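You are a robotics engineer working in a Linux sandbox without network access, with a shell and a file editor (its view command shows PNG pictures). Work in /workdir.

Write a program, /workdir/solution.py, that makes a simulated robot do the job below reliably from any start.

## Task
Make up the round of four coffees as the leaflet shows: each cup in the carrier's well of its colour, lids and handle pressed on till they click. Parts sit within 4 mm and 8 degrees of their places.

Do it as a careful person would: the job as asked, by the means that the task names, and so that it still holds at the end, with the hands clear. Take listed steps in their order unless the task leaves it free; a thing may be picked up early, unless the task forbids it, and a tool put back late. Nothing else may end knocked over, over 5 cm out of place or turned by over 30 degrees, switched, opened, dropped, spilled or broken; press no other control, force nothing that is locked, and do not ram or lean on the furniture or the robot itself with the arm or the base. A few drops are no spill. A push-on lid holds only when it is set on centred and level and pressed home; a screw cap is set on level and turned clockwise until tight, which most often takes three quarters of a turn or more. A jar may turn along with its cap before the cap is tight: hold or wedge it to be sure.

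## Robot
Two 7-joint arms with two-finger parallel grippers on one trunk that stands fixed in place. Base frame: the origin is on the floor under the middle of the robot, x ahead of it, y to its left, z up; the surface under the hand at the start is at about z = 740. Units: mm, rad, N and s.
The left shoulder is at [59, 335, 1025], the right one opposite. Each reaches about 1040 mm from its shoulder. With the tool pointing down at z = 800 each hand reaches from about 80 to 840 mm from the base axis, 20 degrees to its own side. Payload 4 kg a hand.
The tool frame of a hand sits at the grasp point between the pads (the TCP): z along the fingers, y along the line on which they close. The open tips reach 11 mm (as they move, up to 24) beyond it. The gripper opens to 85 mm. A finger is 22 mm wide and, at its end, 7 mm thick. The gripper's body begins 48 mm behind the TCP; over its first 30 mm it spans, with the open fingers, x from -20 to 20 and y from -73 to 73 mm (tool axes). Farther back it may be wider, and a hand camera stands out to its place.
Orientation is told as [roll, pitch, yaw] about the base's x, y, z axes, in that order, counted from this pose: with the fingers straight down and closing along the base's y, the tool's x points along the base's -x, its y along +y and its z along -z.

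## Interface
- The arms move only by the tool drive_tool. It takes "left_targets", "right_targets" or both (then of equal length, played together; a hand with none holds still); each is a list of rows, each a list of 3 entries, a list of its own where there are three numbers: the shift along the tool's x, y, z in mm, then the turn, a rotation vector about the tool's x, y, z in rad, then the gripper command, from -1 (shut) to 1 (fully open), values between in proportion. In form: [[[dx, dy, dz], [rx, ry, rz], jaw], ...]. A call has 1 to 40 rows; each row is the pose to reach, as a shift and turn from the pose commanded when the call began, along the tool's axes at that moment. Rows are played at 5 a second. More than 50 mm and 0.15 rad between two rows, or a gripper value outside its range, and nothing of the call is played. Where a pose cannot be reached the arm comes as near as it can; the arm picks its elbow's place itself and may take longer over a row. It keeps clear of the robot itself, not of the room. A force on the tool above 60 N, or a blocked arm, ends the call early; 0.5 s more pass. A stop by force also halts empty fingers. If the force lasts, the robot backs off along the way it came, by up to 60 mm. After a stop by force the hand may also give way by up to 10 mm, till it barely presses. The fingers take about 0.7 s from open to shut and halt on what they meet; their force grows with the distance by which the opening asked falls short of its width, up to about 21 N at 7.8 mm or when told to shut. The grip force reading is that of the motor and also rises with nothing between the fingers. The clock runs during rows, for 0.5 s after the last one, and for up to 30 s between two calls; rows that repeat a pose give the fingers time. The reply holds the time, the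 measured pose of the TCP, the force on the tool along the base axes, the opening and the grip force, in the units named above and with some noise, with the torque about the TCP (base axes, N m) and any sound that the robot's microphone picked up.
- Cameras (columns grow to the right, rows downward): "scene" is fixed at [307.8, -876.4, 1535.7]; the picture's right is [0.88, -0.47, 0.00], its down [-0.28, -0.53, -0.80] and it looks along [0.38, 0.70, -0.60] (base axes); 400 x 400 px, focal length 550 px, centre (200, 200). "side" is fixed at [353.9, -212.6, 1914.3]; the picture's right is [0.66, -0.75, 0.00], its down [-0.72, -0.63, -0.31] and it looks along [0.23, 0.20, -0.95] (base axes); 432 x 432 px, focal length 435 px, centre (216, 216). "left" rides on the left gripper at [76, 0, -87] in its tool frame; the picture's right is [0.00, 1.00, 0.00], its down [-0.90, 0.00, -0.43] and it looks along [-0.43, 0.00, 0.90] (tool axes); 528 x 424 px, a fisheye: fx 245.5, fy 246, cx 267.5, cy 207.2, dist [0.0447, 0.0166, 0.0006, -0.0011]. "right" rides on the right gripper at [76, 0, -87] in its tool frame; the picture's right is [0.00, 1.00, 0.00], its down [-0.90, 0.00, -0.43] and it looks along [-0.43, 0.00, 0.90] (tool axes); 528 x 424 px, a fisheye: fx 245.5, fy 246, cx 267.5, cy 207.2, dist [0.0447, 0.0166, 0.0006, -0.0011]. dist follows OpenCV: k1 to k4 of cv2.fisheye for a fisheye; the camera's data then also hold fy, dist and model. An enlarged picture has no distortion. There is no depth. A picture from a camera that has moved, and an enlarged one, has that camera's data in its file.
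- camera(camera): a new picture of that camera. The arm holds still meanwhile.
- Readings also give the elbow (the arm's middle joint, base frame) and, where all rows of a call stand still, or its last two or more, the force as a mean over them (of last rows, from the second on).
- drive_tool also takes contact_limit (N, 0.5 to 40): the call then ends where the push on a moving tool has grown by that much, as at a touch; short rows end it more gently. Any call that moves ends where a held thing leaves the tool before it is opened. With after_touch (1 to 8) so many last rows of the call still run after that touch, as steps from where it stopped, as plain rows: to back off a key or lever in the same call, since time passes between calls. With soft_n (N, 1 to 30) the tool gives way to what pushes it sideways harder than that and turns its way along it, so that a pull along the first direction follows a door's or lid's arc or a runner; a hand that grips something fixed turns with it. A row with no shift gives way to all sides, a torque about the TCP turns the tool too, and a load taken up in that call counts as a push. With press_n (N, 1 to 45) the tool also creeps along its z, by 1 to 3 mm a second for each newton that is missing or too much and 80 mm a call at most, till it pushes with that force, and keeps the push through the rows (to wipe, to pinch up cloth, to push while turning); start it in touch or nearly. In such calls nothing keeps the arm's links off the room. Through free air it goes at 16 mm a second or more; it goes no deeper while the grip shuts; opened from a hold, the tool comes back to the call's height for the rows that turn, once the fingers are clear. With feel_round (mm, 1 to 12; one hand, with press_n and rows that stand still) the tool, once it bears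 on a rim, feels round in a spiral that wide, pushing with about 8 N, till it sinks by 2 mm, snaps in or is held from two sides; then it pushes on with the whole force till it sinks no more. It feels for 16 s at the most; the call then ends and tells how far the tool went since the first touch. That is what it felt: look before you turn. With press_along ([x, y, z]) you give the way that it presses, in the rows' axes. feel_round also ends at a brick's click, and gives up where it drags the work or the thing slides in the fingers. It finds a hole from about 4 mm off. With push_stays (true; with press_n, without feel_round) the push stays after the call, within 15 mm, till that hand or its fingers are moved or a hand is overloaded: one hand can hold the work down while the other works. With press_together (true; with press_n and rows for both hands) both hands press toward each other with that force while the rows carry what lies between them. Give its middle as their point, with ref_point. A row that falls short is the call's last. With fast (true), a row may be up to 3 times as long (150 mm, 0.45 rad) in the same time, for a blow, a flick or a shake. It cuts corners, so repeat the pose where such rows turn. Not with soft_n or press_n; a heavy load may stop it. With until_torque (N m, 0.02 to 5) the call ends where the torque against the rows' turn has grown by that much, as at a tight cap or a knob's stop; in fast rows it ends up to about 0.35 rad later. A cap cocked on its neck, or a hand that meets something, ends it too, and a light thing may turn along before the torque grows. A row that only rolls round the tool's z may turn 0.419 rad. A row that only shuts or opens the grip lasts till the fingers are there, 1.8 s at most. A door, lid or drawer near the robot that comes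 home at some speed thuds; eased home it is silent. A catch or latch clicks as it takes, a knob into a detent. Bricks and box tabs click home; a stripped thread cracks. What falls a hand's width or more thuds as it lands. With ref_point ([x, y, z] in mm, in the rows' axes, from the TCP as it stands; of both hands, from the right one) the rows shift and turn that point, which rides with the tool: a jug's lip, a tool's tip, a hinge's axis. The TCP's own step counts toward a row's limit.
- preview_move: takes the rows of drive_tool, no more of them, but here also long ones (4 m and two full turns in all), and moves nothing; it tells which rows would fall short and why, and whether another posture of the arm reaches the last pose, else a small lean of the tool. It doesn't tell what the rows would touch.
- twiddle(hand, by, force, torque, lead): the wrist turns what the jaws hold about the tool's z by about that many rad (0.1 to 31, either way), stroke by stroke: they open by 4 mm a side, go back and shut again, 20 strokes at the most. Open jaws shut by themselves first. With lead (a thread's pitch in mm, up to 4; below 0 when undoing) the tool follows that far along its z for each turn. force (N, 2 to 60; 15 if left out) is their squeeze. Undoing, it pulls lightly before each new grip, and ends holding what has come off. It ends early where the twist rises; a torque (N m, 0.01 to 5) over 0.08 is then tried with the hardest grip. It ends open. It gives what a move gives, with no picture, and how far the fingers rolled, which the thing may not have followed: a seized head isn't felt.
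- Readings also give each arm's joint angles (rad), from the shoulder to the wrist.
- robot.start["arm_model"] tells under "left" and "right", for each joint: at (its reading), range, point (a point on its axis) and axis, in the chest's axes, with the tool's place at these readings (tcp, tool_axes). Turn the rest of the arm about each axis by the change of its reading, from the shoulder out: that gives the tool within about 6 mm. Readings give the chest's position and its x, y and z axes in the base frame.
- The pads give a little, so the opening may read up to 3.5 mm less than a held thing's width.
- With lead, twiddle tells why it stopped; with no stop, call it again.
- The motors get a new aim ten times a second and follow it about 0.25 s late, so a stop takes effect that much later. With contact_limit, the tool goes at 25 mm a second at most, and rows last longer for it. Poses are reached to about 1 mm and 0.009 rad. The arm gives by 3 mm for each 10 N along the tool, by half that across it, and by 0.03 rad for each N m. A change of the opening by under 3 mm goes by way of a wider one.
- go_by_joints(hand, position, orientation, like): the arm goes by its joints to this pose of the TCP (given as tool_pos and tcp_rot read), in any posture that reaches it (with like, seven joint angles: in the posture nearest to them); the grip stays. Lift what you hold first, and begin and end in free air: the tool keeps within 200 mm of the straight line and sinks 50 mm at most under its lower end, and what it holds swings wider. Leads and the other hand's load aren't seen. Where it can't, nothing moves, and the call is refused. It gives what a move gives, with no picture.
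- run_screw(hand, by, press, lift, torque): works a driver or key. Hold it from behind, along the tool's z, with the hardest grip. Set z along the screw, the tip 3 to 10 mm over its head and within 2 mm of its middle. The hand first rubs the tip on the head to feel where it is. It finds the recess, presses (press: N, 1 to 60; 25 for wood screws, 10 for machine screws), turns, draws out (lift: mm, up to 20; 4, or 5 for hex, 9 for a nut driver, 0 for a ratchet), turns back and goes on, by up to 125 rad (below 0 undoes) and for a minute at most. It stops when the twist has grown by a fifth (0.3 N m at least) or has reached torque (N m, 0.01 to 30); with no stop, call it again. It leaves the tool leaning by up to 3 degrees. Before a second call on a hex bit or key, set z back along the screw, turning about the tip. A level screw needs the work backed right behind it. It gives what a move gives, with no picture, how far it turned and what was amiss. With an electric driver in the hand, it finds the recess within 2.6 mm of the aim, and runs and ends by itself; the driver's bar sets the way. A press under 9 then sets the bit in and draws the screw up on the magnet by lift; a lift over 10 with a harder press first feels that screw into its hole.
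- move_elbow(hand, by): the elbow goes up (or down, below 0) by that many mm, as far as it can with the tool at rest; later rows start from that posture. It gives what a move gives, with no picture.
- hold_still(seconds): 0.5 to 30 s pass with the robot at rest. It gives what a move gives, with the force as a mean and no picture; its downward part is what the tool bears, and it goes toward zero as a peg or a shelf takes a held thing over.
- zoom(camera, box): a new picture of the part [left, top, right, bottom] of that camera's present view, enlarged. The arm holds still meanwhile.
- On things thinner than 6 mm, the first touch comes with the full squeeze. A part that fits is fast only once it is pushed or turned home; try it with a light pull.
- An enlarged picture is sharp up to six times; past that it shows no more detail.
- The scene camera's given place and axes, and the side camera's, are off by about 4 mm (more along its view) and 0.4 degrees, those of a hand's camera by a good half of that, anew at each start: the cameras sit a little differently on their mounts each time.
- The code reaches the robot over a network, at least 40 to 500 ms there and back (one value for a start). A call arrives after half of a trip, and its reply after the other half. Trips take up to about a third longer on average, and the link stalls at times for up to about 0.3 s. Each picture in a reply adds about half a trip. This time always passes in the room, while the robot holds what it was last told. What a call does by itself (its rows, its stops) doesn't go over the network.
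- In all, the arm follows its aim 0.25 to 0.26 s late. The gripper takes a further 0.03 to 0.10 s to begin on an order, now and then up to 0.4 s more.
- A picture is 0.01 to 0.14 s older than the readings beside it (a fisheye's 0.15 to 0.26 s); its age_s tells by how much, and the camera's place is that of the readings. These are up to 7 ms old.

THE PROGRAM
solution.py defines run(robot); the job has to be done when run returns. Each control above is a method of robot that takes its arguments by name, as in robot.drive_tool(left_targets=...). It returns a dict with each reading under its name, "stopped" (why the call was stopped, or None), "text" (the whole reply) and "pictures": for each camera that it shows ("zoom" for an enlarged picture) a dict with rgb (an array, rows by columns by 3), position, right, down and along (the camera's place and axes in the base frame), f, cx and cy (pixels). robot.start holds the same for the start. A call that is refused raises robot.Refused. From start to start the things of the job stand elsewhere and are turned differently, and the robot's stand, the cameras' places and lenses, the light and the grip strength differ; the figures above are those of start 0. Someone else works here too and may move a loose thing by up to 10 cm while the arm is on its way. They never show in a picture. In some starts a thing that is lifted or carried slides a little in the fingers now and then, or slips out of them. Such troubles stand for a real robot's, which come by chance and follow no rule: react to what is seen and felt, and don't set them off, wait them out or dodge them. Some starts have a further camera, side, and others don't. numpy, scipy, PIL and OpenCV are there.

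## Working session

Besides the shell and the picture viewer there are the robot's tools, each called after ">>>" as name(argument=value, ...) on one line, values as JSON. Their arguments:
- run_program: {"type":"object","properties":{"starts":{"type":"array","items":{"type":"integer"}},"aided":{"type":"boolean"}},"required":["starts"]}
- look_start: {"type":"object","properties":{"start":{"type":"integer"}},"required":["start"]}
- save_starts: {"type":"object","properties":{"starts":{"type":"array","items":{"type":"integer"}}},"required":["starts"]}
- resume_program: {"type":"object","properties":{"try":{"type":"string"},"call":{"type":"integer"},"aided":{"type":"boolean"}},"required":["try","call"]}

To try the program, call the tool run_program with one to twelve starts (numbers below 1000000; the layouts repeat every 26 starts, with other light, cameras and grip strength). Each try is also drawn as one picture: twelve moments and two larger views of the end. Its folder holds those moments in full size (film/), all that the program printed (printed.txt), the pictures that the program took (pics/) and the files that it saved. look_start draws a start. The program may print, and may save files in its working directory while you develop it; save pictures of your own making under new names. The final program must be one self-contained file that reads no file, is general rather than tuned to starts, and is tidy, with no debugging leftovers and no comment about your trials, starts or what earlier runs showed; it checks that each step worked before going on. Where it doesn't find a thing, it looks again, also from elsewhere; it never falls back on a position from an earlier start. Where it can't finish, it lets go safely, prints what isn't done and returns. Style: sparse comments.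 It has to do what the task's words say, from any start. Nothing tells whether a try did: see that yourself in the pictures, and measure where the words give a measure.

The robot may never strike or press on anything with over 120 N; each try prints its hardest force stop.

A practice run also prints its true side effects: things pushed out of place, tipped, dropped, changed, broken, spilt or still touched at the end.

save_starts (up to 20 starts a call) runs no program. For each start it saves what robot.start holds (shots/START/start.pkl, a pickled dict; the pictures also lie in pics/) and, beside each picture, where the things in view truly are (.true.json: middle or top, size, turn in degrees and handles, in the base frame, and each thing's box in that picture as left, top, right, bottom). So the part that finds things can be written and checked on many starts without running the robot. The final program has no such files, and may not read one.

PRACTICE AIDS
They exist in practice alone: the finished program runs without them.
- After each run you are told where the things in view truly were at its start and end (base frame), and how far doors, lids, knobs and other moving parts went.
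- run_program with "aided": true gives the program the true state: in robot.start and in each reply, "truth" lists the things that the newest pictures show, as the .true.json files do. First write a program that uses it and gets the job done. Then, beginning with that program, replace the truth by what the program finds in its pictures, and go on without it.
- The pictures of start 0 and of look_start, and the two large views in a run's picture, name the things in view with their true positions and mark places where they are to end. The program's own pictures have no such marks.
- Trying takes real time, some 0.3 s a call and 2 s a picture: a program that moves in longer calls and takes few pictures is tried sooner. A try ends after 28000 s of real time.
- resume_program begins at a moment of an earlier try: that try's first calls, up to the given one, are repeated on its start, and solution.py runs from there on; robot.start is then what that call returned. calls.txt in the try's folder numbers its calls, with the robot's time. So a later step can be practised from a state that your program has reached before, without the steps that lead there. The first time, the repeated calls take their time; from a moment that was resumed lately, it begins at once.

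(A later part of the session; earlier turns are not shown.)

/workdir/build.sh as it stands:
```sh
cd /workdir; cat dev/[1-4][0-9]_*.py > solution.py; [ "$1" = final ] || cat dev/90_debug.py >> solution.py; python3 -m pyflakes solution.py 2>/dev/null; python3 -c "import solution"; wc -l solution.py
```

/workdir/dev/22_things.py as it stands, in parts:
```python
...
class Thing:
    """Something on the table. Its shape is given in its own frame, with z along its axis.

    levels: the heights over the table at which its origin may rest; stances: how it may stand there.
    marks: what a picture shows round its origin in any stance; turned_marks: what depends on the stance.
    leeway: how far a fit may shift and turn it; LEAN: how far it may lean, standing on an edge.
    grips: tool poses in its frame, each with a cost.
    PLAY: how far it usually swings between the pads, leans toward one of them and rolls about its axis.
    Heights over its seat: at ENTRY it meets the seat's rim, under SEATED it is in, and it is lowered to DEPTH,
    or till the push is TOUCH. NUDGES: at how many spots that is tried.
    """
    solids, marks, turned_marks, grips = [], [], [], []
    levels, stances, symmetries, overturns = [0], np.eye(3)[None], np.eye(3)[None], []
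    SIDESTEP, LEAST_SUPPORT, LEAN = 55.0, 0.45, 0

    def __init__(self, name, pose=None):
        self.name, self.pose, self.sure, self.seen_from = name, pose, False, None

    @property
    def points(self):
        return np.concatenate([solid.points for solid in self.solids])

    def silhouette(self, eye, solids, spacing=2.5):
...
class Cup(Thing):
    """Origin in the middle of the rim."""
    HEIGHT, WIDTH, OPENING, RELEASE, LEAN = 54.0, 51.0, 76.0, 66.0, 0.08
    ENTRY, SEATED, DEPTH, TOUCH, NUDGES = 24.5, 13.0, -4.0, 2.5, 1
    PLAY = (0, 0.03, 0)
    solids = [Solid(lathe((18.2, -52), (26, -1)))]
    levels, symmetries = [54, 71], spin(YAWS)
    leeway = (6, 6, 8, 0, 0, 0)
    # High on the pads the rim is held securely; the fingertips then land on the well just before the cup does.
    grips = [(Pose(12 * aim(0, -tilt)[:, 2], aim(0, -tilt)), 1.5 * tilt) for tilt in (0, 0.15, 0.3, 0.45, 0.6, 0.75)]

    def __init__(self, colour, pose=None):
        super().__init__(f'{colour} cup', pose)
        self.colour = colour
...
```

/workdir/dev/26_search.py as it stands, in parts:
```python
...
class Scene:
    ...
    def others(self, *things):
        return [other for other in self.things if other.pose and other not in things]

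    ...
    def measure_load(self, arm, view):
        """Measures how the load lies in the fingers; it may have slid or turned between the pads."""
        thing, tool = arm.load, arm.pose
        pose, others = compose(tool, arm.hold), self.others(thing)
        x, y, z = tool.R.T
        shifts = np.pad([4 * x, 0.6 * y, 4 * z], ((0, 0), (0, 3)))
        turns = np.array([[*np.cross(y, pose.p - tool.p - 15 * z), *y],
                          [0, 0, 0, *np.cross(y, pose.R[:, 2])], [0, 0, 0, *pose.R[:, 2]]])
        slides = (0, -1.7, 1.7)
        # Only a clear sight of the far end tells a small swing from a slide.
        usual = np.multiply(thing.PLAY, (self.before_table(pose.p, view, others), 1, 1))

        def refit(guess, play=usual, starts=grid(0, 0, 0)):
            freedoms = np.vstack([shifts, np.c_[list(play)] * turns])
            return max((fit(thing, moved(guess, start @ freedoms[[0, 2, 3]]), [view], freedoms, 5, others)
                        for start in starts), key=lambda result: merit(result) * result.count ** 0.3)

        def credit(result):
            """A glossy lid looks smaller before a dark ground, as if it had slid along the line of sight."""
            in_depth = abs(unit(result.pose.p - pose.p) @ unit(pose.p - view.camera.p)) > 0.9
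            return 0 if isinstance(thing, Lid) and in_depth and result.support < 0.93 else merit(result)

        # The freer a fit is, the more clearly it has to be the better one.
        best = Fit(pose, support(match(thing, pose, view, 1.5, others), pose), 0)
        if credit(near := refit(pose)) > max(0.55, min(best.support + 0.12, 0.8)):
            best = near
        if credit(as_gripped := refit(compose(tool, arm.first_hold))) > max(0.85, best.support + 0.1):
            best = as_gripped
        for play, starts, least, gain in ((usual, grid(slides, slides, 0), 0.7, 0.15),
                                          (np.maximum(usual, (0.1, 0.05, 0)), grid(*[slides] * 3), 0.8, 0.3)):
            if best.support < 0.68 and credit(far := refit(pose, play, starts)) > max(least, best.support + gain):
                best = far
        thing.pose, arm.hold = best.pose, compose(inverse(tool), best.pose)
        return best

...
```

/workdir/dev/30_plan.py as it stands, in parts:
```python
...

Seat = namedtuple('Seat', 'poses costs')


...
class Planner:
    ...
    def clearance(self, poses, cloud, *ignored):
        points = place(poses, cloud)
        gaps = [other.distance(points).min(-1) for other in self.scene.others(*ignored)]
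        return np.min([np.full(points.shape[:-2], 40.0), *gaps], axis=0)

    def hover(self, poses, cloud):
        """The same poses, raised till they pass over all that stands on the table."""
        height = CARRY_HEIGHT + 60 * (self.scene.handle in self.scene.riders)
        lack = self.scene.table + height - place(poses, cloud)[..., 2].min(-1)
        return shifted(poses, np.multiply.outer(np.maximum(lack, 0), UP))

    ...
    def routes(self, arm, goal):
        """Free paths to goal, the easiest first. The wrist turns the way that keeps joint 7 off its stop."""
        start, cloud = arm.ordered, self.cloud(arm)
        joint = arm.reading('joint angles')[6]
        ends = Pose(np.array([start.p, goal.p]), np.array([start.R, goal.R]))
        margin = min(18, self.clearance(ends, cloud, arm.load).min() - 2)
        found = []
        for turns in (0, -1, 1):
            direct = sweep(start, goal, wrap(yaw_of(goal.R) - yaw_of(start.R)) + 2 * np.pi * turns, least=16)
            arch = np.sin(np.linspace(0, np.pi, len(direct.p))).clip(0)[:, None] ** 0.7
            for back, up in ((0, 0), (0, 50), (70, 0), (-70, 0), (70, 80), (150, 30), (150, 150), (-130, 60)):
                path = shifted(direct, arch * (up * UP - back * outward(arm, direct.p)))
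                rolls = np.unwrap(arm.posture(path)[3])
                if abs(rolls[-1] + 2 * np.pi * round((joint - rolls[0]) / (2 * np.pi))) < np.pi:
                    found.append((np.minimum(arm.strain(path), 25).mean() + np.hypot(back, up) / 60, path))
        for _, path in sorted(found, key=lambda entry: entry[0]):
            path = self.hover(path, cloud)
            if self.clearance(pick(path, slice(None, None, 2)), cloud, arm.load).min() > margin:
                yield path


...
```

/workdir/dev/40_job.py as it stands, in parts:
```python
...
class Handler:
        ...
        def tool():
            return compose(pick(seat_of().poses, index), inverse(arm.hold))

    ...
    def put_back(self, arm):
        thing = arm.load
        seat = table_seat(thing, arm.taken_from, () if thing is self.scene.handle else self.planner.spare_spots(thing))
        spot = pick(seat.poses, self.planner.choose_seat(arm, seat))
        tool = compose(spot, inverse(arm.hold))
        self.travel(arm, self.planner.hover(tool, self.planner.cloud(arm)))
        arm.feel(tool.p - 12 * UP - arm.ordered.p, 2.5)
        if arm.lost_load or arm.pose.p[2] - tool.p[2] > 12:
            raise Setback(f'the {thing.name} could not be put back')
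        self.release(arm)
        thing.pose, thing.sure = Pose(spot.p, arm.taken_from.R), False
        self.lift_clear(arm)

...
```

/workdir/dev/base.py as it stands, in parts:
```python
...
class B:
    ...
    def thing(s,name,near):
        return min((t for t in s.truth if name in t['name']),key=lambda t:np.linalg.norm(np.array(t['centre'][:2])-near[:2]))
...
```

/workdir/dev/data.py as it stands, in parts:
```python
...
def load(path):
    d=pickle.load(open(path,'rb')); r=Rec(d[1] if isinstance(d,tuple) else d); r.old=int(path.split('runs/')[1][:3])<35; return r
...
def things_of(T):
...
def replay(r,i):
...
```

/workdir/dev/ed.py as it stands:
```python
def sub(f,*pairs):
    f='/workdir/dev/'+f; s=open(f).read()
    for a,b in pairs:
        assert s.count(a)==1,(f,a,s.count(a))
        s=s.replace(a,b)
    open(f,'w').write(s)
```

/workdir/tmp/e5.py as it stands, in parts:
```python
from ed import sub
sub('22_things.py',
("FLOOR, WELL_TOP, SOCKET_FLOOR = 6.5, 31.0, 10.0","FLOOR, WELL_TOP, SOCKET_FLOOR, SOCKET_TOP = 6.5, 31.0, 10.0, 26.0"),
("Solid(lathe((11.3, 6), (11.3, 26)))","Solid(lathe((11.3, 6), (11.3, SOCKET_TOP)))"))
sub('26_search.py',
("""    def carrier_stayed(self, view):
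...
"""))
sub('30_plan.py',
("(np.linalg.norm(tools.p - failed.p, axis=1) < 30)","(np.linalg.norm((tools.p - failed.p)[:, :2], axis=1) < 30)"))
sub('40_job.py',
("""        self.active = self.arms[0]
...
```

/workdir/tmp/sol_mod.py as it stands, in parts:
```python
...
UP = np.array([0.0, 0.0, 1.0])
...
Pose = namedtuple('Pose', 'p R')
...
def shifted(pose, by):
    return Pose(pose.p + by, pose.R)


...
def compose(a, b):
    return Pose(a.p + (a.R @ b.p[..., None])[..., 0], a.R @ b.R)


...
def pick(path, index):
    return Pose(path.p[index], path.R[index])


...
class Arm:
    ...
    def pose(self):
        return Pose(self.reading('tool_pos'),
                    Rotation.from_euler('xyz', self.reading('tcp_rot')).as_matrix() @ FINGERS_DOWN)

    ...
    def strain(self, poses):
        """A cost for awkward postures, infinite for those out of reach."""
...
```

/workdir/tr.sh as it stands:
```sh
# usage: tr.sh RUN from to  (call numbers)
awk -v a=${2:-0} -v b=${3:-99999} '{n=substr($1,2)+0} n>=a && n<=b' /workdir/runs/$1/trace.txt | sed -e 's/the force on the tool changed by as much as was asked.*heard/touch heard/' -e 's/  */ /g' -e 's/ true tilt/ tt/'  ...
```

```bash
cd /workdir; cat dev/24_fit.py; cat tmp/s3.py; cat tmp/s1.py; cat tmp/v.py; cat dev/90_debug.py
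```

```text
Match = namedtuple('Match', 'view points trust pixels normals scales weights')
Fit = namedtuple('Fit', 'pose support count')


def trace(view, points, outward, edge, reach):
    """Looks across an expected edge, by up to reach, for the real one."""
    at = view.project(points)
    normals = view.project(points + outward) - at
    scales = np.linalg.norm(normals, axis=1) + 1e-6
    normals /= scales[:, None]
    gap = int(np.clip(round(np.median(scales) * (3.2 if edge.profile == 'ridge' else 1.2)), 3, 12))
    spans = np.maximum(reach * scales, 1.8)
    count = int(2 * min(spans.max(), 60)) + 1
    steps = 0.5 * np.arange(-count - gap, count + gap + 1)
    line = view.read(view.channels[edge.channel], at[:, None] + normals[:, None] * steps[:, None])
    line = cv2.GaussianBlur(line, (0, 0), 1.0 + 0.12 * gap, sigmaY=0.01)
    inside, middle, outside = line[:, :-2 * gap], line[:, gap:-gap], line[:, 2 * gap:]
    if edge.profile == 'ridge':
        response = 2.5 * (middle - np.maximum(inside, outside)) + 0.25 * abs(inside - outside)
    else:
        response = (outside - inside) * (1 if edge.profile == 'rise' else -1)
    steps = steps[gap:-gap]
    peaks = (response[:, 1:-1] >= response[:, :-2]) & (response[:, 1:-1] > response[:, 2:])
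    liking = np.where(peaks, response[:, 1:-1], 0) * np.maximum(1 - 0.8 * (steps[1:-1] / spans[:, None]) ** 2, 0)
    best, rows = liking.argmax(1) + 1, np.arange(len(at))
    before, peak, after = (response[rows, best + k] for k in (-1, 0, 1))
    offsets = steps[best] + np.clip(0.25 * (after - before) / (2 * peak - before - after + 1e-9), -0.5, 0.5)
    weights = np.clip(liking.max(1) / (0.1 * np.clip(view.read(view.channels['light'], at), 0.35, 1)) - 0.3, 0, 1)
    seen = view.sees(at - 2 * normals) & view.sees(at + 2 * normals)
    burnt = view.read(view.channels['burnt'], at[:, None] + normals[:, None] * np.c_[[-gap / 2, 0, gap / 2]])
    seen &= (weights > 0.5) | (burnt.mean(1) < 0.6)
    return at + offsets[:, None] * normals, normals, scales, weights, seen


def match(thing, pose, view, reach, others=()):
    eye = view.camera.p
    found = []
    for edge in thing.edges((eye - pose.p) @ pose.R):
        points, outward = place(pose, edge.points), edge.outward @ pose.R.T
        if len(points):
            *traced, seen = trace(view, points, outward, edge, reach)
            for other in others:
                seen &= ~other.hides(points + outward, eye, behind=thing.merges_with(other))
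            found.append([column[seen] for column in (edge.points, np.full(len(seen), edge.trust), *traced)])
    return Match(view, *(np.concatenate(column) for column in zip(*found)))


def misses(found, pose):
    """Distances between the expected and the real edges, in units of what is usual."""
    pixels = ((found.view.project(place(pose, found.points)) - found.pixels) * found.normals).sum(1)
    return pixels / np.hypot(0.3, 0.2 * found.scales)


def softened(found, pose, width):
    error = misses(found, pose) / width
    return found.trust * found.weights * np.sign(error) * np.sqrt(np.log1p(error ** 2))


def support(found, pose):
    """The share of the expected edges that the picture bears out."""
    return (found.trust * found.weights * (abs(misses(found, pose)) < 2.5)).sum() / (found.trust.sum() + 1e-9)


def moved(pose, change):
    return Pose(pose.p + change[:3], turn(change[3:]) @ pose.R)


def fit(thing, guess, views, leeway, reach=6, others=()):
    """Lays a thing's edges onto those in the views. leeway: how far it may shift (3) and turn (3)."""
    freedoms = np.diag(leeway) if np.ndim(leeway) == 1 else leeway
    freedoms = freedoms[np.any(freedoms, axis=1)]
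    amounts = np.zeros(len(freedoms))
    for span in (reach, reach, reach / 2, 2, 1.5):
        matches = [match(thing, moved(guess, amounts @ freedoms), view, span, others) for view in views]

        def residuals(amounts):
            pose = moved(guess, amounts @ freedoms)
            return np.concatenate([amounts, *(softened(found, pose, span / 1.5) for found in matches)])

        amounts = least_squares(residuals, amounts, method='lm', max_nfev=60, xtol=1e-3, ftol=1e-3).x
    pose = moved(guess, amounts @ freedoms)
    return Fit(pose, min(support(found, pose) for found in matches), sum(len(found.points) for found in matches))


def calibrate(arm, carrier, views, others, height_doubt):
    """Finds how the hand's camera really sits, from views of the carrier from several sides."""
    spread = np.array([2.5, 2.5, 4, 0.005, 0.005, 0.005, 20, 20, height_doubt, 0.2])
    guess = Pose(np.array([*carrier.pose.p[:2], NOMINAL_TABLE]), carrier.pose.R)

    def apply(amounts):
        values = amounts * spread
        arm.mount_error = values[:6]
        return moved(guess, np.array([*values[6:9], 0, 0, values[9]]))

    amounts = np.zeros(len(spread))
    for span in (7, 5, 3, 2, 1.5):
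        pose = apply(amounts)
        matches = [match(carrier, pose, view, span, others) for view in views]

        def residuals(amounts):
            pose = apply(amounts)
            return np.concatenate([3 * amounts, *(softened(found, pose, span / 1.5) for found in matches)])

        amounts = least_squares(residuals, amounts, method='lm', max_nfev=150, xtol=1e-3, ftol=1e-4).x
    pose = apply(amounts)
    return Fit(pose, min(support(found, pose) for found in matches), sum(len(found.points) for found in matches))
# what a refit from the as-gripped hold, lowered by d, gives at every look with a cup in the hand
from data import *
out=[]
for f in sorted(glob.glob('/workdir/runs/0[56][0-9]_*/log.pkl')):
    if os.path.getsize(f)<1000: continue
    name=f[14:-8]
    if not (name[:3] in('059','063') or name=='052_start48'): continue
    r=load(f); prev=None
    for i,l in enumerate(r.log):
        me,ld,hd=l['arms'][l['cam']]
        if ld is None or ld>5: prev=None; continue
        if prev!=ld: first=Pose(*hd); k=0
        prev=ld; k+=1
        if k>4: continue
        sc,a,v=replay(r,i); t=[x for x in things_of(v.truth) if x.name==a.load.name]
        if not t: continue
        tool=a.pose; g=compose(tool,first); x,y,z=tool.R.T; others=sc.others(a.load)
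        fr=np.vstack([np.pad([4*x,.6*y,4*z],((0,0),(0,3))),0.03*np.array([[0,0,0,*np.cross(y,g.R[:,2])]])])
        res=[fit(a.load,shifted(g,-d*UP),[v],fr,5,others) for d in (0,7,14,21,28)]
        out.append((name,i,k,(g.p-t[0].pose.p)[2],[(q.support,q.count,np.linalg.norm(q.pose.p-t[0].pose.p)) for q in res]))
pickle.dump(out,open('tmp/s3.pkl','wb'))
for name,i,k,s,res in out:
    R=np.array(res); good=R[R[:,2]<5]; bad=R[R[:,2]>=5]
    gs=good[:,0].max() if len(good) else 0; bs=bad[:,0].max() if len(bad) else 0
    if s>8 or bs>gs-0.1: print(name,i,k,f'slide {s:.0f}',' '.join(f'{a:.2f}/{b:.0f}/{c:.0f}' for a,b,c in res))
print(len(out))
# true change of every held thing's place in the fingers, over all recorded runs
from data import *
key={2:'red espresso cup',3:'green espresso cup',4:'blue espresso cup',5:'yellow espresso cup',10:'carrier handle'}
n={}
for f in sorted(glob.glob('/workdir/runs/0[3-9][0-9]_*/log.pkl')):
    if int(f[14:17])<35: continue
    if os.path.getsize(f)<1000: continue
    r=load(f); first=None; prev=None
    for i,l in enumerate(r.log):
        me,ld,hd=l['arms'][l['cam']]
        if ld is None: prev=None; continue
        st=l['state']; c=l['cam']; R=Rotation.from_euler('xyz',st[c+'_tcp_rot']).as_matrix()@FINGERS_DOWN; p=np.array(st[c+'_tool_pos'])
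        if prev!=ld: first=Pose(*hd); last=0; kind='cup' if ld<6 else 'lid' if ld<10 else 'handle'; n[kind]=n.get(kind,0)+1
        prev=ld
        t=[o for o in l['truth'] or [] if o['name']==key.get(ld,'espresso lid')]
        if not t: continue
        exp=p+R@(first.p+first.R[:,2]*(-27 if ld<6 else 0 if ld<10 else 60.5))
        o=min(t,key=lambda o:np.linalg.norm(o['centre']-exp)); d=o['centre']-exp
        if abs(np.linalg.norm(d)-last)>3.5 and np.linalg.norm(d)>3.5: print(f[14:-8],i,kind,'moved',d.round(0),'tilt',o['tilt'],'open',st[c+'_opening'],'z',o['centre'][2])
        last=np.linalg.norm(d)
print(n)
# usage: v.py RUN:pic,pic ... ; draws the load (or the thing named by env T) on the pictures
from data import *
ims=[]; k=float(os.environ.get('K',1.5)); crop=eval(os.environ.get('C','(130,40,400,424)')); cols=int(os.environ.get('N',4))
for a_ in sys.argv[1:]:
    name,idx=a_.split(':'); r=run_(name)
    for i in map(int,idx.split(',')):
        sc,a,v=replay(r,i); im=cv2.resize(v.rgb.astype(np.uint8)[...,::-1],None,fx=k,fy=k,interpolation=cv2.INTER_CUBIC)
        T=os.environ.get('T')
        ts=[t for t in (things_of(v.truth) if os.environ.get('TRUE') else sc.others(sc.leaflet)) if T=='all' or T in t.name] if T else [a.load] if a.load else []
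        for t in ts:
            f=match(t,t.pose,v,1.5,[o for o in sc.others(t) if np.linalg.norm(o.pose.p-t.pose.p)>4]); px=v.project(place(t.pose,f.points)); e=misses(f,t.pose)
            for p,w,m in zip(px,f.weights,e): cv2.circle(im,tuple((((p+.5)*k-.5)*8).round().astype(int)),8,(0,255,0) if w>.5 and abs(m)<2.5 else (255,0,255),-1,cv2.LINE_AA,3)
        x0,y0,x1,y1=[int(c*k) for c in crop]
        ims.append(label(im[y0:y1,x0:x1].copy(),f'{name} {i}'))
while len(ims)%cols and len(ims)>cols: ims.append(ims[0]*0)
cv2.imwrite('tmp/a.png',np.vstack([np.hstack(ims[i:i+cols]) for i in range(0,len(ims),cols)]))


# ---- practice only ----
import pickle, time, traceback
_L = open('trace.txt', 'w'); _LOG = []; _T0 = time.process_time(); _J = []; _N = [0]
def _say(*a):
    print(f'[{_N[0]} {_J[0].link.readings.get("clock", 0):.0f}s]', *a, file=_L, flush=True)
def _f(v, d=1): return '(' + ' '.join(f'{x:.{d}f}' for x in np.atleast_1d(v)) + ')'
def _centre(t):
    z = {Cup: -27, Lid: 0, Handle: 60.5, Carrier: 15.5}[type(t)]
    return t.pose.p + z * t.pose.R[:, 2]
def _err(t):
    if not t.pose or isinstance(t, Leaflet): return ''
    key = {Cup: t.name.split()[0] + ' espresso cup', Lid: 'espresso lid', Handle: 'carrier handle', Carrier: 'cup carrier'}[type(t)]
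    c = [o for o in _J[0].link.readings.get('truth') or [] if o['name'] == key]
    s = f'{t.name} {_f(_centre(t))} tilt {np.degrees(np.arccos(np.clip(t.pose.R[2, 2], -1, 1))):.1f}'
    if isinstance(t, Carrier): s += f' yaw {np.degrees(yaw_of(t.pose.R)):.1f}'
    if not c: return s
    o = min(c, key=lambda o: np.linalg.norm(o['centre'] - _centre(t)))
    e = _centre(t) - o['centre']
    return s + f' ERR {_f(e)}{"!!" if np.linalg.norm(e[:2]) > 2 else ""} true tilt {o["tilt"]} yaw {o["yaw"]}'
_call = Link.call
def _c(self, control, **a):
    r = _call(self, control, **a); _N[0] += 1
    if r.get('stopped') or r.get('heard'):
        arm = _J[0].active or _J[0].arms[0]
        _say('   ', control, 'stopped:', str(r.get('stopped'))[:110], 'heard:', r.get('heard'), _f(arm.pose.p), 'F', _f(arm.reading('ft_force')), 'open', arm.opening)
    if control == 'preview_move' and 'fall short' in r['text']: _say('    preview:', r['text'][r['text'].find('(row'):][:200].replace('\n', ' '))
    if control == 'camera':
        j = _J[0]
        _LOG.append(dict(cam=a['camera'], pic=r['pictures'][a['camera']], truth=r.get('truth'), tag=str(_N[0]),
                         state={k: v for k, v in self.readings.items() if k not in ('pictures', 'arm_model', 'truth', 'text')},
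                         poses=[t.pose and tuple(t.pose) for t in j.scene.things], table=j.scene.table,
                         riders=[j.scene.things.index(t) for t in j.scene.riders],
                         arms={x.name: (x.mount_error, x.load and j.scene.things.index(x.load), x.hold and tuple(x.hold)) for x in j.arms}))
        _say(f'  pic {len(_LOG) - 1}', a['camera'])
    return r
Link.call = _c
_fit = fit; _FITS = []
def fit(*a, **k):
    r = _fit(*a, **k); _FITS.append(r); return r
_cal = calibrate; _CAL = []
def calibrate(*a):
    _CAL.append(_cal(*a)); return _CAL[-1]
def _wrap(cls, name, after=None, before=None):
    g = getattr(cls, name)
    def w(self, *a, **k):
        if before: before(self, *a, **k)
        r = g(self, *a, **k)
        if after: after(self, r, *a, **k)
        return r
    setattr(cls, name, w)
def _sup(): b = max(_FITS[1:], key=merit); return f'sup {b.support:.2f}/{b.count}'
_wrap(Scene, 'measure', lambda s, r, t, *a: _say('      measure', r, _sup(), _err(t)), lambda *a: _FITS.clear())
_wrap(Scene, 'carrier_stayed', lambda s, r, v: _say('      stayed', r))
_wrap(Scene, 'measure_seated', lambda s, r, v: [_say('      seated', _err(c), 'off well', _f(c.pose.p - s.well(c))) for c in s.riders if isinstance(c, Cup)])
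_wrap(Scene, 'find', lambda s, r, t, *a: _say('      find', t.name, r, _f(t.pose.p) if r else ''))
_wrap(Scene, 'measure_load', lambda s, r, arm, v: _say('      hold', f'sup {r.support:.2f}/{r.count}', _f(arm.hold.p), 'open', arm.opening, _err(arm.load)))
_wrap(Handler, 'tune_camera', lambda s, r, arm: _say('  tuned', f'sup {_CAL[-1].support:.2f}', arm.name, _f(arm.mount_error[:3]), _f(arm.mount_error[3:], 4), 'table', _f(s.scene.table), _err(s.scene.carrier)))
_wrap(Handler, 'travel', lambda s, r, arm, g: _say('  at', arm.name, _f(g.p, 0), 'yaw', _f(np.degrees(yaw_of(g.R)), 0), 'tilt', _f(np.degrees(np.arccos(min(1, -g.R[2, 2]))), 0), 'j', _f(arm.reading('joint angles'), 1)))
_wrap(Handler, 'insert', lambda s, r, arm, tool: _say('  inserted', _f(arm.pose.p - tool.p)))
_wrap(Handler, 'unwind', lambda s, r, arm: _say('  unwound', arm.name, _f(arm.reading('joint angles'), 1)))
_wrap(Handler, 'press', lambda s, r, arm, *a: _say('  pressed', r, _f(arm.pose.p), 'F', _f(arm.reading('ft_force'))))
_wrap(Arm, 'set_jaw', lambda s, r, o: _say('  jaw', o, '->', s.opening, 'grip', s.reading('grip_force'), _f(s.pose.p), 'F', _f(s.reading('ft_force'))))
for _n in ('serve', 'cover', 'stand_handle', 'lock_handle', 'put_back', 'withdraw', 'hand_over'):
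    _wrap(Job, _n, before=lambda s, *a, _n=_n: _say('==', _n, *[getattr(x, 'name', '') for x in a], f'cpu {time.process_time() - _T0:.0f}'))
_wrap(Job, '__init__', before=lambda s, r: _J.append(s))
_si = Setback.__init__
def _sinit(self, *a): _say('  SETBACK', *a); _si(self, *a)
Setback.__init__ = _sinit
_run = run
def run(robot):
    try:
        _run(robot)
    except Exception:
        _say(traceback.format_exc()); raise
    finally:
        _say('end', f'cpu {time.process_time() - _T0:.0f}')
        for l in _LOG: l['pic'] = dict(l['pic'], rgb=np.asarray(l['pic']['rgb'], np.uint8))
        pickle.dump(_LOG, open('log.pkl', 'wb'))
```

```bash
cd /workdir && export PYTHONPATH=dev:tmp:$PYTHONPATH OMP_NUM_THREADS=1 OPENBLAS_NUM_THREADS=1; python3 - <<'E'
import pickle,numpy as np
out=pickle.load(open('tmp/s3.pkl','rb'))
print(len(out))
for name,i,k,s,res in out:
    R=np.array(res); good=R[R[:,2]<5]; bad=R[R[:,2]>=5]
    gs=good[:,0].max() if len(good) else 0; bs=bad[:,0].max() if len(bad) else 0
    if s>8 or bs>gs-0.1: print(name,i,k,f'slide {s:.0f}',' '.join(f'{a:.2f}/{b:.0f}/{c:.0f}' for a,b,c in res))
for k in (1,2,3,4):
    g=[max([r[0] for r in res if r[2]<5] or [0]) for n,i,kk,s,res in out if kk==k]
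    b=[max([r[0] for r in res if r[2]>=5] or [0]) for n,i,kk,s,res in out if kk==k]
    print(k,len(g),np.quantile(g,[0,.05,.25,.5,1]).round(2),np.quantile(b,[0,.5,.75,.95,1]).round(2))
E
W=170 sh tr.sh 063_start117 | sed -n 1,140p
```

```text
388
052_start48 25 1 slide 12 0.64/98/1 0.64/98/1 0.64/98/1 0.64/98/1 0.19/107/13
052_start48 26 2 slide 10 0.86/99/2 0.86/99/2 0.86/99/2 0.26/105/13 0.27/107/25
052_start48 27 3 slide 10 0.81/99/1 0.81/100/1 0.82/100/1 0.23/87/13 0.35/92/25
052_start48 28 4 slide 10 0.87/73/1 0.86/75/1 0.85/76/1 0.20/56/13 0.55/58/25
059_start78 11 1 slide -0 0.88/45/1 0.78/54/7 0.76/56/8 0.36/82/28 0.33/82/29
059_start83 35 4 slide -2 0.71/43/1 0.65/46/1 0.51/60/16 0.63/52/22 0.63/52/22
059_start85 14 4 slide -1 0.62/54/1 0.62/54/2 0.19/58/15 0.56/56/21 0.55/54/21
059_start86 13 3 slide -1 0.79/67/0 0.79/67/0 0.31/87/19 0.70/89/37 0.70/89/37
059_start89 31 4 slide -0 0.71/55/0 0.71/54/0 0.25/56/12 0.39/57/27 0.63/54/21
063_start105 32 1 slide 20 0.89/98/1 0.88/99/1 0.88/99/1 0.89/98/1 0.89/98/1
063_start105 33 2 slide 20 0.96/98/1 0.94/99/1 0.95/99/1 0.95/99/1 0.95/99/1
063_start105 34 3 slide 20 0.28/64/22 0.43/80/18 0.88/99/1 0.89/99/1 0.89/99/1
063_start105 35 4 slide 20 0.19/54/21 0.57/57/22 0.92/83/0 0.92/83/0 0.92/83/0
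063_start114 13 3 slide -3 0.73/70/1 0.28/94/13 0.63/94/38 0.45/90/24 0.46/92/25
063_start114 14 4 slide -4 0.75/47/1 0.30/82/8 0.81/65/38 0.59/57/25 0.58/56/19
063_start114 35 4 slide -1 0.73/52/0 0.74/52/0 0.40/59/15 0.64/53/19 0.64/53/19
063_start116 35 4 slide 1 0.68/48/1 0.66/49/1 0.35/56/13 0.63/53/19 0.56/54/20
063_start117 11 1 slide 27 0.56/35/32 0.44/39/22 0.40/55/17 0.70/87/1 0.72/89/1
063_start117 12 2 slide 26 0.47/36/29 0.31/40/21 0.53/87/6 0.69/88/2 0.70/88/2
063_start117 13 3 slide 27 0.54/36/29 0.49/38/24 0.35/48/18 0.79/88/2 0.80/88/2
063_start117 14 4 slide 26 0.45/36/29 0.39/45/21 0.69/85/1 0.68/86/1 0.66/87/1
063_start118 39 4 slide 0 0.67/54/1 0.68/53/1 0.13/58/15 0.62/55/22 0.62/55/22
1 97 [0.58 0.68 0.81 0.88 0.99] [0.   0.35 0.44 0.6  0.78]
2 97 [0.67 0.83 0.89 0.93 1.  ] [0.   0.38 0.46 0.64 0.69]
3 97 [0.61 0.67 0.75 0.78 1.  ] [0.31 0.45 0.52 0.66 0.71]
4 97 [0.62 0.68 0.75 0.81 0.98] [0.45 0.6  0.63 0.67 0.81]
[3 8s] at left (470 540 1080) yaw (-157) tilt (0) j (-0.3 0.4 0.3 1.3 -0.1 1.5 0.2)
[6 14s] at right (565 -285 1027) yaw (-174) tilt (14) j (0.4 0.3 0.4 1.6 -0.2 1.0 0.2)
[8 16s] pic 0 right
[10 18s] at right (661 -35 1027) yaw (-153) tilt (14) j (0.6 0.7 0.3 0.9 -0.2 1.3 0.1)
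[12 19s] pic 1 right
[14 23s] at right (470 -540 1080) yaw (157) tilt (0) j (-0.1 0.4 0.6 1.3 -0.2 1.5 0.3)
[16 26s] at left (516 232 1027) yaw (167) tilt (14) j (0.2 0.2 0.0 1.7 -0.0 1.0 0.0)
[18 27s] pic 2 left
[18 27s] measure True sup 0.91/690 carrier (699.1 -133.7 755.5) tilt 0.0 yaw -94.2 ERR (3.1 -1.7 0.5)!! tt 0 yaw -94.0
[18 27s] find carrier True (699.1 -133.7 740.0)
[18 27s] find leaflet True (825.0 -80.0 740.0)
[18 27s] measure False sup 0.41/100 red cup (565.0 315.0 767.0) tilt 0.0 ERR (4.0 0.0 0.0)!! tt 0 yaw 39.0
[18 27s] measure True sup 0.62/147 red cup (563.6 317.8 767.0) tilt 0.0 ERR (2.6 2.8 0.0)!! tt 0 yaw 39.0
[18 27s] find red cup True (563.6 317.8 794.0)
[18 27s] measure True sup 0.67/130 green cup (477.9 95.2 767.0) tilt 0.0 ERR (2.9 -0.8 0.0)!! tt 0 yaw 24.0
[18 27s] find green cup True (477.9 95.2 794.0)
[18 27s] measure True sup 0.64/115 blue cup (666.8 242.5 767.0) tilt 0.0 ERR (7.8 -0.5 -18.0)!! tt 0 yaw -6.0
[18 27s] find blue cup True (666.8 242.5 794.0)
[18 27s] measure True sup 0.68/129 yellow cup (602.3 88.2 784.0) tilt 0.0 ERR (3.3 -1.8 -1.0)!! tt 0 yaw 98.0
[18 27s] find yellow cup True (602.3 88.2 811.0)
[18 27s] measure True sup 0.80/100 lid (541.6 -109.4 747.8) tilt 0.0 ERR (2.6 -1.4 -0.2)!! tt 0 yaw -177.0
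[18 27s] find lid True (541.6 -109.4 747.8)
[18 27s] measure True sup 0.83/90 lid (753.9 -314.3 747.8) tilt 0.0 ERR (3.9 -3.3 -0.2)!! tt 0 yaw 35.0
[18 27s] find lid True (753.9 -314.3 747.8)
[18 27s] measure True sup 1.00/71 lid (627.0 -325.9 747.8) tilt 0.0 ERR (3.0 -1.9 -0.2)!! tt 0 yaw -3.0
[18 27s] find lid True (627.0 -325.9 747.8)
[18 27s] measure True sup 0.81/100 lid (738.8 -487.3 747.8) tilt 0.0 ERR (2.8 -4.3 -0.2)!! tt 0 yaw -163.0
[18 27s] find lid True (738.8 -487.3 747.8)
[18 27s] measure True sup 0.86/153 handle (415.0 -198.7 748.0) tilt 90.0 ERR (3.0 0.3 0.0)!! tt 90 yaw 28.0
[18 27s] find handle True (387.0 -145.1 748.0)
[20 36s] at left (665 -63 937) yaw (101) tilt (14) j (0.4 1.0 -0.3 0.6 0.0 1.4 0.8)
[22 37s] pic 3 left
[22 37s] measure True sup 0.95/727 carrier (696.3 -135.2 755.5) tilt 0.0 yaw -94.1 ERR (0.3 -3.2 0.5)!! tt 0 yaw -94.0
[24 40s] at left (643 -96 861) yaw (144) tilt (20) j (0.6 0.9 -0.0 1.1 0.0 0.8 0.0)
[26 42s] pic 4 left
[26 42s] measure True sup 0.92/697 carrier (697.8 -134.3 755.5) tilt 0.0 yaw -94.1 ERR (1.8 -2.3 0.5)!! tt 0 yaw -94.0
[28 45s] at left (610 -114 862) yaw (-159) tilt (9) j (0.8 1.1 0.3 0.6 -0.1 1.3 -1.0)
[30 46s] pic 5 left
[30 46s] measure True sup 0.96/670 carrier (698.7 -131.1 755.5) tilt 0.0 yaw -94.1 ERR (2.7 0.9 0.5)!! tt 0 yaw -94.0
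[30 46s] tuned sup 0.92 left (-0.5 2.5 0.4) (-0.0017 -0.0003 0.0075) table (740.0) carrier (695.7 -132.4 755.5) tilt 0.0 yaw -94.5 ERR (-0.3 -0.4 0.5) tt 0 yaw -94.0
[32 52s] at left (470 540 1080) yaw (-157) tilt (0) j (-0.2 0.4 0.4 1.3 -0.2 1.5 0.2)
[34 56s] at right (681 -113 943) yaw (126) tilt (6) j (0.6 1.0 0.6 0.7 -0.4 1.5 -1.1)
[36 57s] pic 6 right
[36 57s] measure True sup 0.75/727 carrier (695.8 -134.9 755.5) tilt 0.0 yaw -94.2 ERR (-0.2 -2.9 0.5)!! tt 0 yaw -94.0
[38 61s] at right (630 -139 861) yaw (-177) tilt (20) j (0.6 0.7 0.3 1.6 -0.2 0.5 -0.1)
[40 63s] pic 7 right
[40 63s] measure True sup 0.47/695 carrier (697.3 -133.2 755.5) tilt 0.0 yaw -94.4 ERR (1.3 -1.2 0.5) tt 0 yaw -94.0
[42 68s] at right (703 -156 866) yaw (-76) tilt (0) j (0.2 1.0 -0.2 0.8 0.2 1.4 1.5)
[44 69s] pic 8 right
[44 69s] measure True sup 0.56/678 carrier (696.2 -129.2 755.5) tilt 0.0 yaw -94.0 ERR (0.2 2.8 0.5)!! tt 0 yaw -94.0
[44 69s] tuned sup 0.92 right (-1.0 1.1 3.4) (-0.0007 -0.0025 -0.0011) table (740.0) carrier (695.8 -132.2 755.5) tilt 0.0 yaw -94.2 ERR (-0.2 -0.2 0.5) tt 0 yaw -94.0
[44 69s] == serve red cup cpu 12
[46 75s] at right (567 321 850) yaw (-135) tilt (26) j (1.0 1.2 0.1 0.6 -0.0 0.9 -0.1)
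[48 76s] pic 9 right
[48 76s] measure True sup 0.76/113 red cup (561.2 314.9 767.0) tilt 0.0 ERR (0.2 -0.1 -0.0) tt 0 yaw 39.0
[48 76s] measure True sup 0.75/142 blue cup (659.1 241.2 784.0) tilt 0.0 ERR (0.1 -1.8 -1.0) tt 0 yaw -6.0
[52 83s] pic 10 right
[52 83s] measure True sup 0.69/83 red cup (560.5 315.4 767.0) tilt 0.0 ERR (-0.5 0.4 -0.0) tt 0 yaw 39.0
[57 88s] jaw 0 -> 50.5 grip 41.0 (564.1 319.3 782.6) F (-0.5 0.6 1.1)
[60 93s] pic 11 right
[60 93s] hold sup 0.56/35 (4.5 -0.1 -15.6) open 49.7 red cup (561.5 317.8 864.6) tilt 0.6 ERR (1.5 -0.2 31.6) tt 3 yaw 45.0
[62 101s] at right (693 -80 871) yaw (169) tilt (26) j (0.7 0.8 0.5 1.3 -0.1 0.7 -0.6)
[64 103s] pic 12 right
[64 103s] hold sup 0.42/0 (4.5 -0.1 -15.6) open 49.7 red cup (691.7 -79.7 858.9) tilt 0.2 ERR (1.7 -0.7 30.9) tt 2 yaw -11.0
[64 103s] measure True sup 0.97/406 carrier (696.1 -132.0 755.5) tilt 0.0 yaw -94.1 ERR (0.1 0.0 0.5) tt 0 yaw -94.0
[64 103s] measure True sup 0.81/89 lid (750.3 -311.2 747.8) tilt 0.0 ERR (0.3 -0.2 -0.2) tt 0 yaw 35.0
[64 103s] measure True sup 0.78/88 lid (624.5 -323.3 747.8) tilt 0.0 ERR (0.5 0.7 -0.2) tt 0 yaw -3.0
[66 108s] at right (748 -90 871) yaw (169) tilt (26) j (0.6 0.9 0.4 1.1 -0.1 0.8 -0.6)
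[70 113s] pic 13 right
[70 113s] hold sup 0.67/0 (4.5 -0.1 -15.6) open 49.7 red cup (746.0 -90.2 807.2) tilt 0.2 ERR (1.0 -1.2 31.2) tt 3 yaw -11.0
[70 113s] stayed True
[76 121s]  row 3 (right hand): touch  (748.8 -88.8 815.3) F (-0.6 0.7 0.6) open 49.7
[77 122s] SETBACK the red cup did not go into its place
[79 126s] == serve red cup cpu 24
[81 127s] at right (694 -80 871) yaw (169) tilt (26) j (0.7 0.8 0.5 1.3 -0.1 0.7 -0.6)
[83 129s] pic 14 right
[83 129s] hold sup 0.51/0 (4.5 -0.1 -15.6) open 49.7 red cup (691.7 -79.5 860.2) tilt 0.3 ERR (1.7 0.5 30.2) tt 1 yaw -11.0
[83 129s] measure True sup 0.96/406 carrier (695.9 -132.2 755.5) tilt 0.0 yaw -94.1 ERR (-0.1 -0.2 0.5) tt 0 yaw -94.0
[83 129s] measure True sup 0.81/90 lid (750.2 -311.8 747.8) tilt 0.0 ERR (0.2 -0.8 -0.2) tt 0 yaw 35.0
[83 129s] measure True sup 0.77/88 lid (624.2 -323.9 747.8) tilt 0.0 ERR (0.2 0.1 -0.2) tt 0 yaw -3.0
[85 134s] at right (747 -91 871) yaw (169) tilt (26) j (0.6 0.9 0.4 1.1 -0.1 0.8 -0.6)
[89 139s] pic 15 right
[89 139s] hold sup 0.64/0 (4.5 -0.1 -15.6) open 49.7 red cup (745.2 -89.9 807.4) tilt 0.2 ERR (1.2 0.1 30.4) tt 1 yaw -11.0
[89 139s] stayed True
[95 148s]  row 2 (right hand): touch  (747.3 -90.1 815.5) F (-0.1 -0.1 1.5) open 49.7
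[96 149s] SETBACK the red cup did not go into its place
[98 152s] == serve red cup cpu 32
[100 154s] at right (693 -80 871) yaw (169) tilt (26) j (0.7 0.8 0.5 1.3 -0.1 0.7 -0.6)
[102 155s] pic 16 right
[102 155s] hold sup 0.54/0 (4.5 -0.1 -15.6) open 49.7 red cup (689.2 -80.3 860.1) tilt 0.5 ERR (2.2 0.7 30.1)!! tt 1 yaw -11.0
[102 155s] measure True sup 0.97/409 carrier (693.4 -133.8 755.5) tilt 0.0 yaw -94.0 ERR (0.4 0.2 0.5) tt 0 yaw -94.0
[102 155s] measure True sup 0.82/90 lid (750.1 -311.6 747.8) tilt 0.0 ERR (0.1 -0.6 -0.2) tt 0 yaw 35.0
[102 155s] measure True sup 0.78/88 lid (624.1 -323.7 747.8) tilt 0.0 ERR (0.1 0.3 -0.2) tt 0 yaw -3.0
[104 160s] at right (745 -92 871) yaw (169) tilt (26) j (0.6 0.9 0.4 1.1 -0.1 0.8 -0.6)
[108 165s] pic 17 right
[108 165s] hold sup 0.57/0 (4.5 -0.1 -15.6) open 49.7 red cup (740.8 -92.1 806.9) tilt 0.1 ERR (1.8 -0.1 29.9) tt 0 yaw -11.0
[108 165s] stayed True
[114 174s]  row 3 (right hand): touch  (744.9 -92.3 815.5) F (-0.1 -0.2 2.3) open 49.7
[115 175s] SETBACK the red cup did not go into its place
[117 179s] == put_back right cpu 38
[119 183s] at right (563 317 871) yaw (-135) tilt (26) j (1.0 1.1 0.1 0.6 0.0 1.0 -0.1)
[120 187s]  row 16 (right hand): touch  (563.1 318.7 807.1) F (0.5 0.8 0.5) open 49.1
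[120 187s] SETBACK the red cup could not be put back
[122 191s] == serve red cup cpu 38
[124 195s] at right (691 -82 871) yaw (169) tilt (26) j (0.7 0.8 0.4 1.3 -0.0 0.7 -0.7)
[126 196s] pic 18 right
[126 196s] hold sup 0.18/0 (4.5 -0.1 -15.6) open 49.1 red cup (686.8 -82.1 861.3) tilt 0.5 ERR (1.8 -1.1 28.3)!! tt 3 yaw -11.0
[126 196s] measure True sup 0.96/406 carrier (692.0 -134.4 755.5) tilt 0.0 yaw -93.8 ERR (-0.0 -0.4 0.5) tt 0 yaw -94.0
[126 196s] measure True sup 0.81/91 lid (750.0 -311.4 747.8) tilt 0.0 ERR (0.0 -0.4 -0.2) tt 0 yaw 35.0
[126 196s] measure True sup 0.80/89 lid (624.1 -323.4 747.8) tilt 0.0 ERR (0.1 0.6 -0.2) tt 0 yaw -3.0
[128 200s] at right (743 -93 871) yaw (169) tilt (26) j (0.6 0.9 0.4 1.1 -0.1 0.8 -0.6)
[132 205s] pic 19 right
[132 205s] hold sup 0.11/0 (4.5 -0.1 -15.6) open 49.1 red cup (740.1 -91.9 808.5) tilt 0.3 ERR (2.1 -1.9 27.5)!! tt 3 yaw -11.0
[132 205s] stayed True
[138 212s]  row 2 (right hand): touch  (743.3 -92.9 814.2) F (0.3 0.5 -0.2) open 49.1
[139 213s] SETBACK the red cup did not go into its place
[141 216s] == serve red cup cpu 42
[143 218s] at right (689 -82 871) yaw (169) tilt (26) j (0.7 0.8 0.4 1.3 -0.0 0.7 -0.7)
[145 219s] pic 20 right
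[145 219s] hold sup 0.13/0 (4.5 -0.1 -15.6) open 49.1 red cup (687.3 -82.0 860.1) tilt 0.2 ERR (2.3 -1.0 28.1)!! tt 3 yaw -11.0
[145 219s] measure True sup 0.96/408 carrier (691.0 -133.1 755.5) tilt 0.0 yaw -92.6 ERR (-0.0 -0.1 0.5) tt 0 yaw -93.0
[145 219s] measure True sup 0.82/90 lid (750.0 -311.6 747.8) tilt 0.0 ERR (-0.0 -0.6 -0.2) tt 0 yaw 35.0
[145 219s] measure True sup 0.79/89 lid (623.9 -323.6 747.8) tilt 0.0 ERR (-0.1 0.4 -0.2) tt 0 yaw -3.0
[147 223s] at right (741 -90 871) yaw (169) tilt (26) j (0.6 0.9 0.4 1.1 -0.0 0.8 -0.6)
[151 228s] pic 21 right
[151 228s] hold sup 0.14/0 (4.5 -0.1 -15.6) open 49.1 red cup (739.2 -90.2 806.9) tilt 0.2 ERR (2.2 -1.2 27.9)!! tt 3 yaw -11.0
[151 228s] stayed True
[153 231s]  row 2 (right hand): touch  (741.6 -90.2 814.0) F (1.0 0.5 0.0) open 49.1
[154 232s] SETBACK the red cup did not go into its place
[156 235s] == put_back right cpu 45
[158 240s] at right (563 317 871) yaw (-135) tilt (26) j (1.0 1.1 0.0 0.6 0.0 0.9 -0.2)
[159 243s]  row 16 (right hand): touch  (562.6 315.9 805.3) F (-0.2 0.2 0.2) open 49.1
[159 243s] SETBACK the red cup could not be put back
[161 247s] == serve red cup cpu 45
[163 251s] at right (687 -80 871) yaw (169) tilt (26) j (0.7 0.8 0.4 1.3 -0.0 0.7 -0.7)
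[165 253s] pic 22 right
[165 253s] hold sup 0.19/0 (4.5 -0.1 -15.6) open 49.1 red cup (686.0 -77.8 859.8) tilt 0.3 ERR (3.0 -2.8 25.8)!! tt 5 yaw -11.0
[165 253s] measure True sup 0.96/411 carrier (690.4 -132.5 755.5) tilt 0.0 yaw -91.9 ERR (0.4 -0.5 0.5) tt 0 yaw -92.0
[165 253s] measure True sup 0.80/89 lid (750.2 -311.8 747.8) tilt 0.0 ERR (0.2 -0.8 -0.2) tt 0 yaw 35.0
[165 253s] measure True sup 0.77/88 lid (624.1 -323.8 747.8) tilt 0.0 ERR (0.1 0.2 -0.2) tt 0 yaw -3.0
```

```bash
cd /workdir && export PYTHONPATH=dev:tmp:$PYTHONPATH OMP_NUM_THREADS=1 OPENBLAS_NUM_THREADS=1; mkdir -p bak/dev063 && cp dev/[1-4][0-9]_*.py bak/dev063/ && python3 - <<'E'
from ed import sub
sub('22_things.py',
("""    PLAY: how far it usually swings between the pads, leans toward one of them and rolls about its axis.
""","""    PLAY: how far it usually swings between the pads, leans toward one of them and rolls about its axis.
    SAGS: how far down it may have slid between the pads and still be held.
"""),
("    SIDESTEP, LEAST_SUPPORT, LEAN = 55.0, 0.45, 0\n","    SIDESTEP, LEAST_SUPPORT, LEAN, SAGS = 55.0, 0.45, 0, ()\n"),
("    PLAY = (0, 0.03, 0)\n","    PLAY, SAGS = (0, 0.03, 0), (27, 18, 9)\n"))
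sub('26_search.py',
("""        pose, others = compose(tool, arm.hold), self.others(thing)
""","""        pose, gripped, others = compose(tool, arm.hold), compose(tool, arm.first_hold), self.others(thing)
"""),
("""        if credit(as_gripped := refit(compose(tool, arm.first_hold))) > max(0.85, best.support + 0.1):
            best = as_gripped
""","""        if credit(as_gripped := refit(gripped)) > max(0.85, best.support + 0.1):
            best = as_gripped
        for sag in thing.SAGS if best.support < 0.68 else ():
            if credit(sagged := refit(shifted(gripped, -sag * UP))) > max(0.62, best.support + 0.12):
                best = sagged
"""))
sub('30_plan.py',
("""        found = []
        for turns in (0, -1, 1):
""","""
        def gaps(path):
            return self.clearance(pick(self.hover(path, cloud), slice(None, None, 2)), cloud, arm.load)

        found = []
        for turns in (0, -1, 1):
"""),
("""            for back, up in ((0, 0), (0, 50), (70, 0), (-70, 0), (70, 80), (150, 30), (150, 150), (-130, 60)):
""","""            for back, up in DETOURS:
"""),
("""                    found.append((np.minimum(arm.strain(path), 25).mean() + np.hypot(back, up) / 60, path))
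        for _, path in sorted(found, key=lambda entry: entry[0]):
            path = self.hover(path, cloud)
            if self.clearance(pick(path, slice(None, None, 2)), cloud, arm.load).min() > margin:
                yield path
""","""                    cost = np.minimum(arm.strain(path), 25).mean() + np.hypot(back, up) / 60
                    if arm.load and arm.load.SAGS:
                        cost += np.maximum(max(arm.load.SAGS) + 9 - gaps(path), 0).sum() / 40
                    found.append((cost, path))
        for _, path in sorted(found, key=lambda entry: entry[0]):
            if gaps(path).min() > margin:
                yield self.hover(path, cloud)
"""),
("""
Seat = namedtuple""","""DETOURS = (0, 0), (0, 25), (0, 50), (70, 0), (-70, 0), (70, 80), (150, 30), (150, 150), (-130, 60)

Seat = namedtuple"""))
sub('40_job.py',
("""        if arm.lost_load or arm.pose.p[2] - tool.p[2] > 12:
""","""        if arm.lost_load or arm.pose.p[2] - tool.p[2] > (12 if arm.setbacks < 6 else 40):
"""))
E
cat > tmp/s4.py <<'E'
# measure_load replayed along each cup carry
from data import *
import time
names=sys.argv[1:]; n=0; errs=[]
for f in sorted(glob.glob('/workdir/runs/0[5-9][0-9]_*/log.pkl')):
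    if os.path.getsize(f)<1000: continue
    name=f[14:-8]
    if not any(name.startswith(x) for x in names): continue
    r=load(f); prev=None
    for i,l in enumerate(r.log):
        me,ld,hd=l['arms'][l['cam']]
        if ld is None or ld>5: prev=None; continue
        if prev!=ld: first=hold=Pose(*hd); k=0
        prev=ld; k+=1
        if k>5: continue
        sc,a,v=replay(r,i); t=[x for x in things_of(v.truth) if x.name==a.load.name]
        a.first_hold,a.hold=first,hold
        q=sc.measure_load(a,v); hold=a.hold
        if not t: continue
        e=q.pose.p-t[0].pose.p; s=(compose(a.pose,first).p-t[0].pose.p)[2]; errs.append(e)
        if s>8 or abs(e[2])>5 or np.hypot(*e[:2])>2.5: print(name,i,k,f'slide {s:.0f} sup {q.support:.2f}/{q.count} err',e.round(1),flush=True)
print(len(errs),np.abs(errs).max(0))
E
timeout 550 python3 tmp/s4.py 063 052_start48 059
```

```text
052_start48 25 1 slide 12 sup 0.64/98 err [0.1 0.8 0.2]
052_start48 26 2 slide 10 sup 0.85/100 err [-0.2  2.2  0.1]
052_start48 27 3 slide 10 sup 0.82/98 err [0.1 0.8 0.7]
052_start48 28 4 slide 10 sup 0.83/74 err [0.3 0.7 1. ]
063_start105 32 1 slide 20 sup 0.89/98 err [ 0.7 -0.4  1. ]
063_start105 33 2 slide 20 sup 0.94/99 err [-0.3 -0.4  0.8]
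063_start105 34 3 slide 20 sup 0.88/99 err [ 0.6 -0.2 -0.5]
063_start105 35 4 slide 20 sup 0.92/83 err [-0.2 -0.  -0.3]
063_start117 11 1 slide 27 sup 0.71/89 err [ 0.1 -1.1  0.2]
063_start117 12 2 slide 26 sup 0.69/88 err [ 0.3 -0.2 -1.8]
063_start117 13 3 slide 27 sup 0.79/0 err [-0.3 -0.7 -1.6]
063_start117 14 4 slide 26 sup 0.66/87 err [ 0.3  1.1 -0.6]
063_start117 15 5 slide 26 sup 0.83/85 err [-0.4  0.3 -0.6]
389 [2.42 2.16 3.41]
```

```bash
cd /workdir && export PYTHONPATH=dev:tmp:$PYTHONPATH; sh build.sh; cat tr.sh
```

```text
1754 solution.py
# usage: tr.sh RUN from to  (call numbers)
awk -v a=${2:-0} -v b=${3:-99999} '{n=substr($1,2)+0} n>=a && n<=b' /workdir/runs/$1/trace.txt | sed -e 's/the force on the tool changed by as much as was asked.*heard/touch heard/' -e 's/  */ /g' -e 's/ true tilt/ tt/' -e 's/stopped: stopped in row/row/' -e 's/heard: None//' -e 's/drive_tool//' | cut -c1-${W:-150}
```

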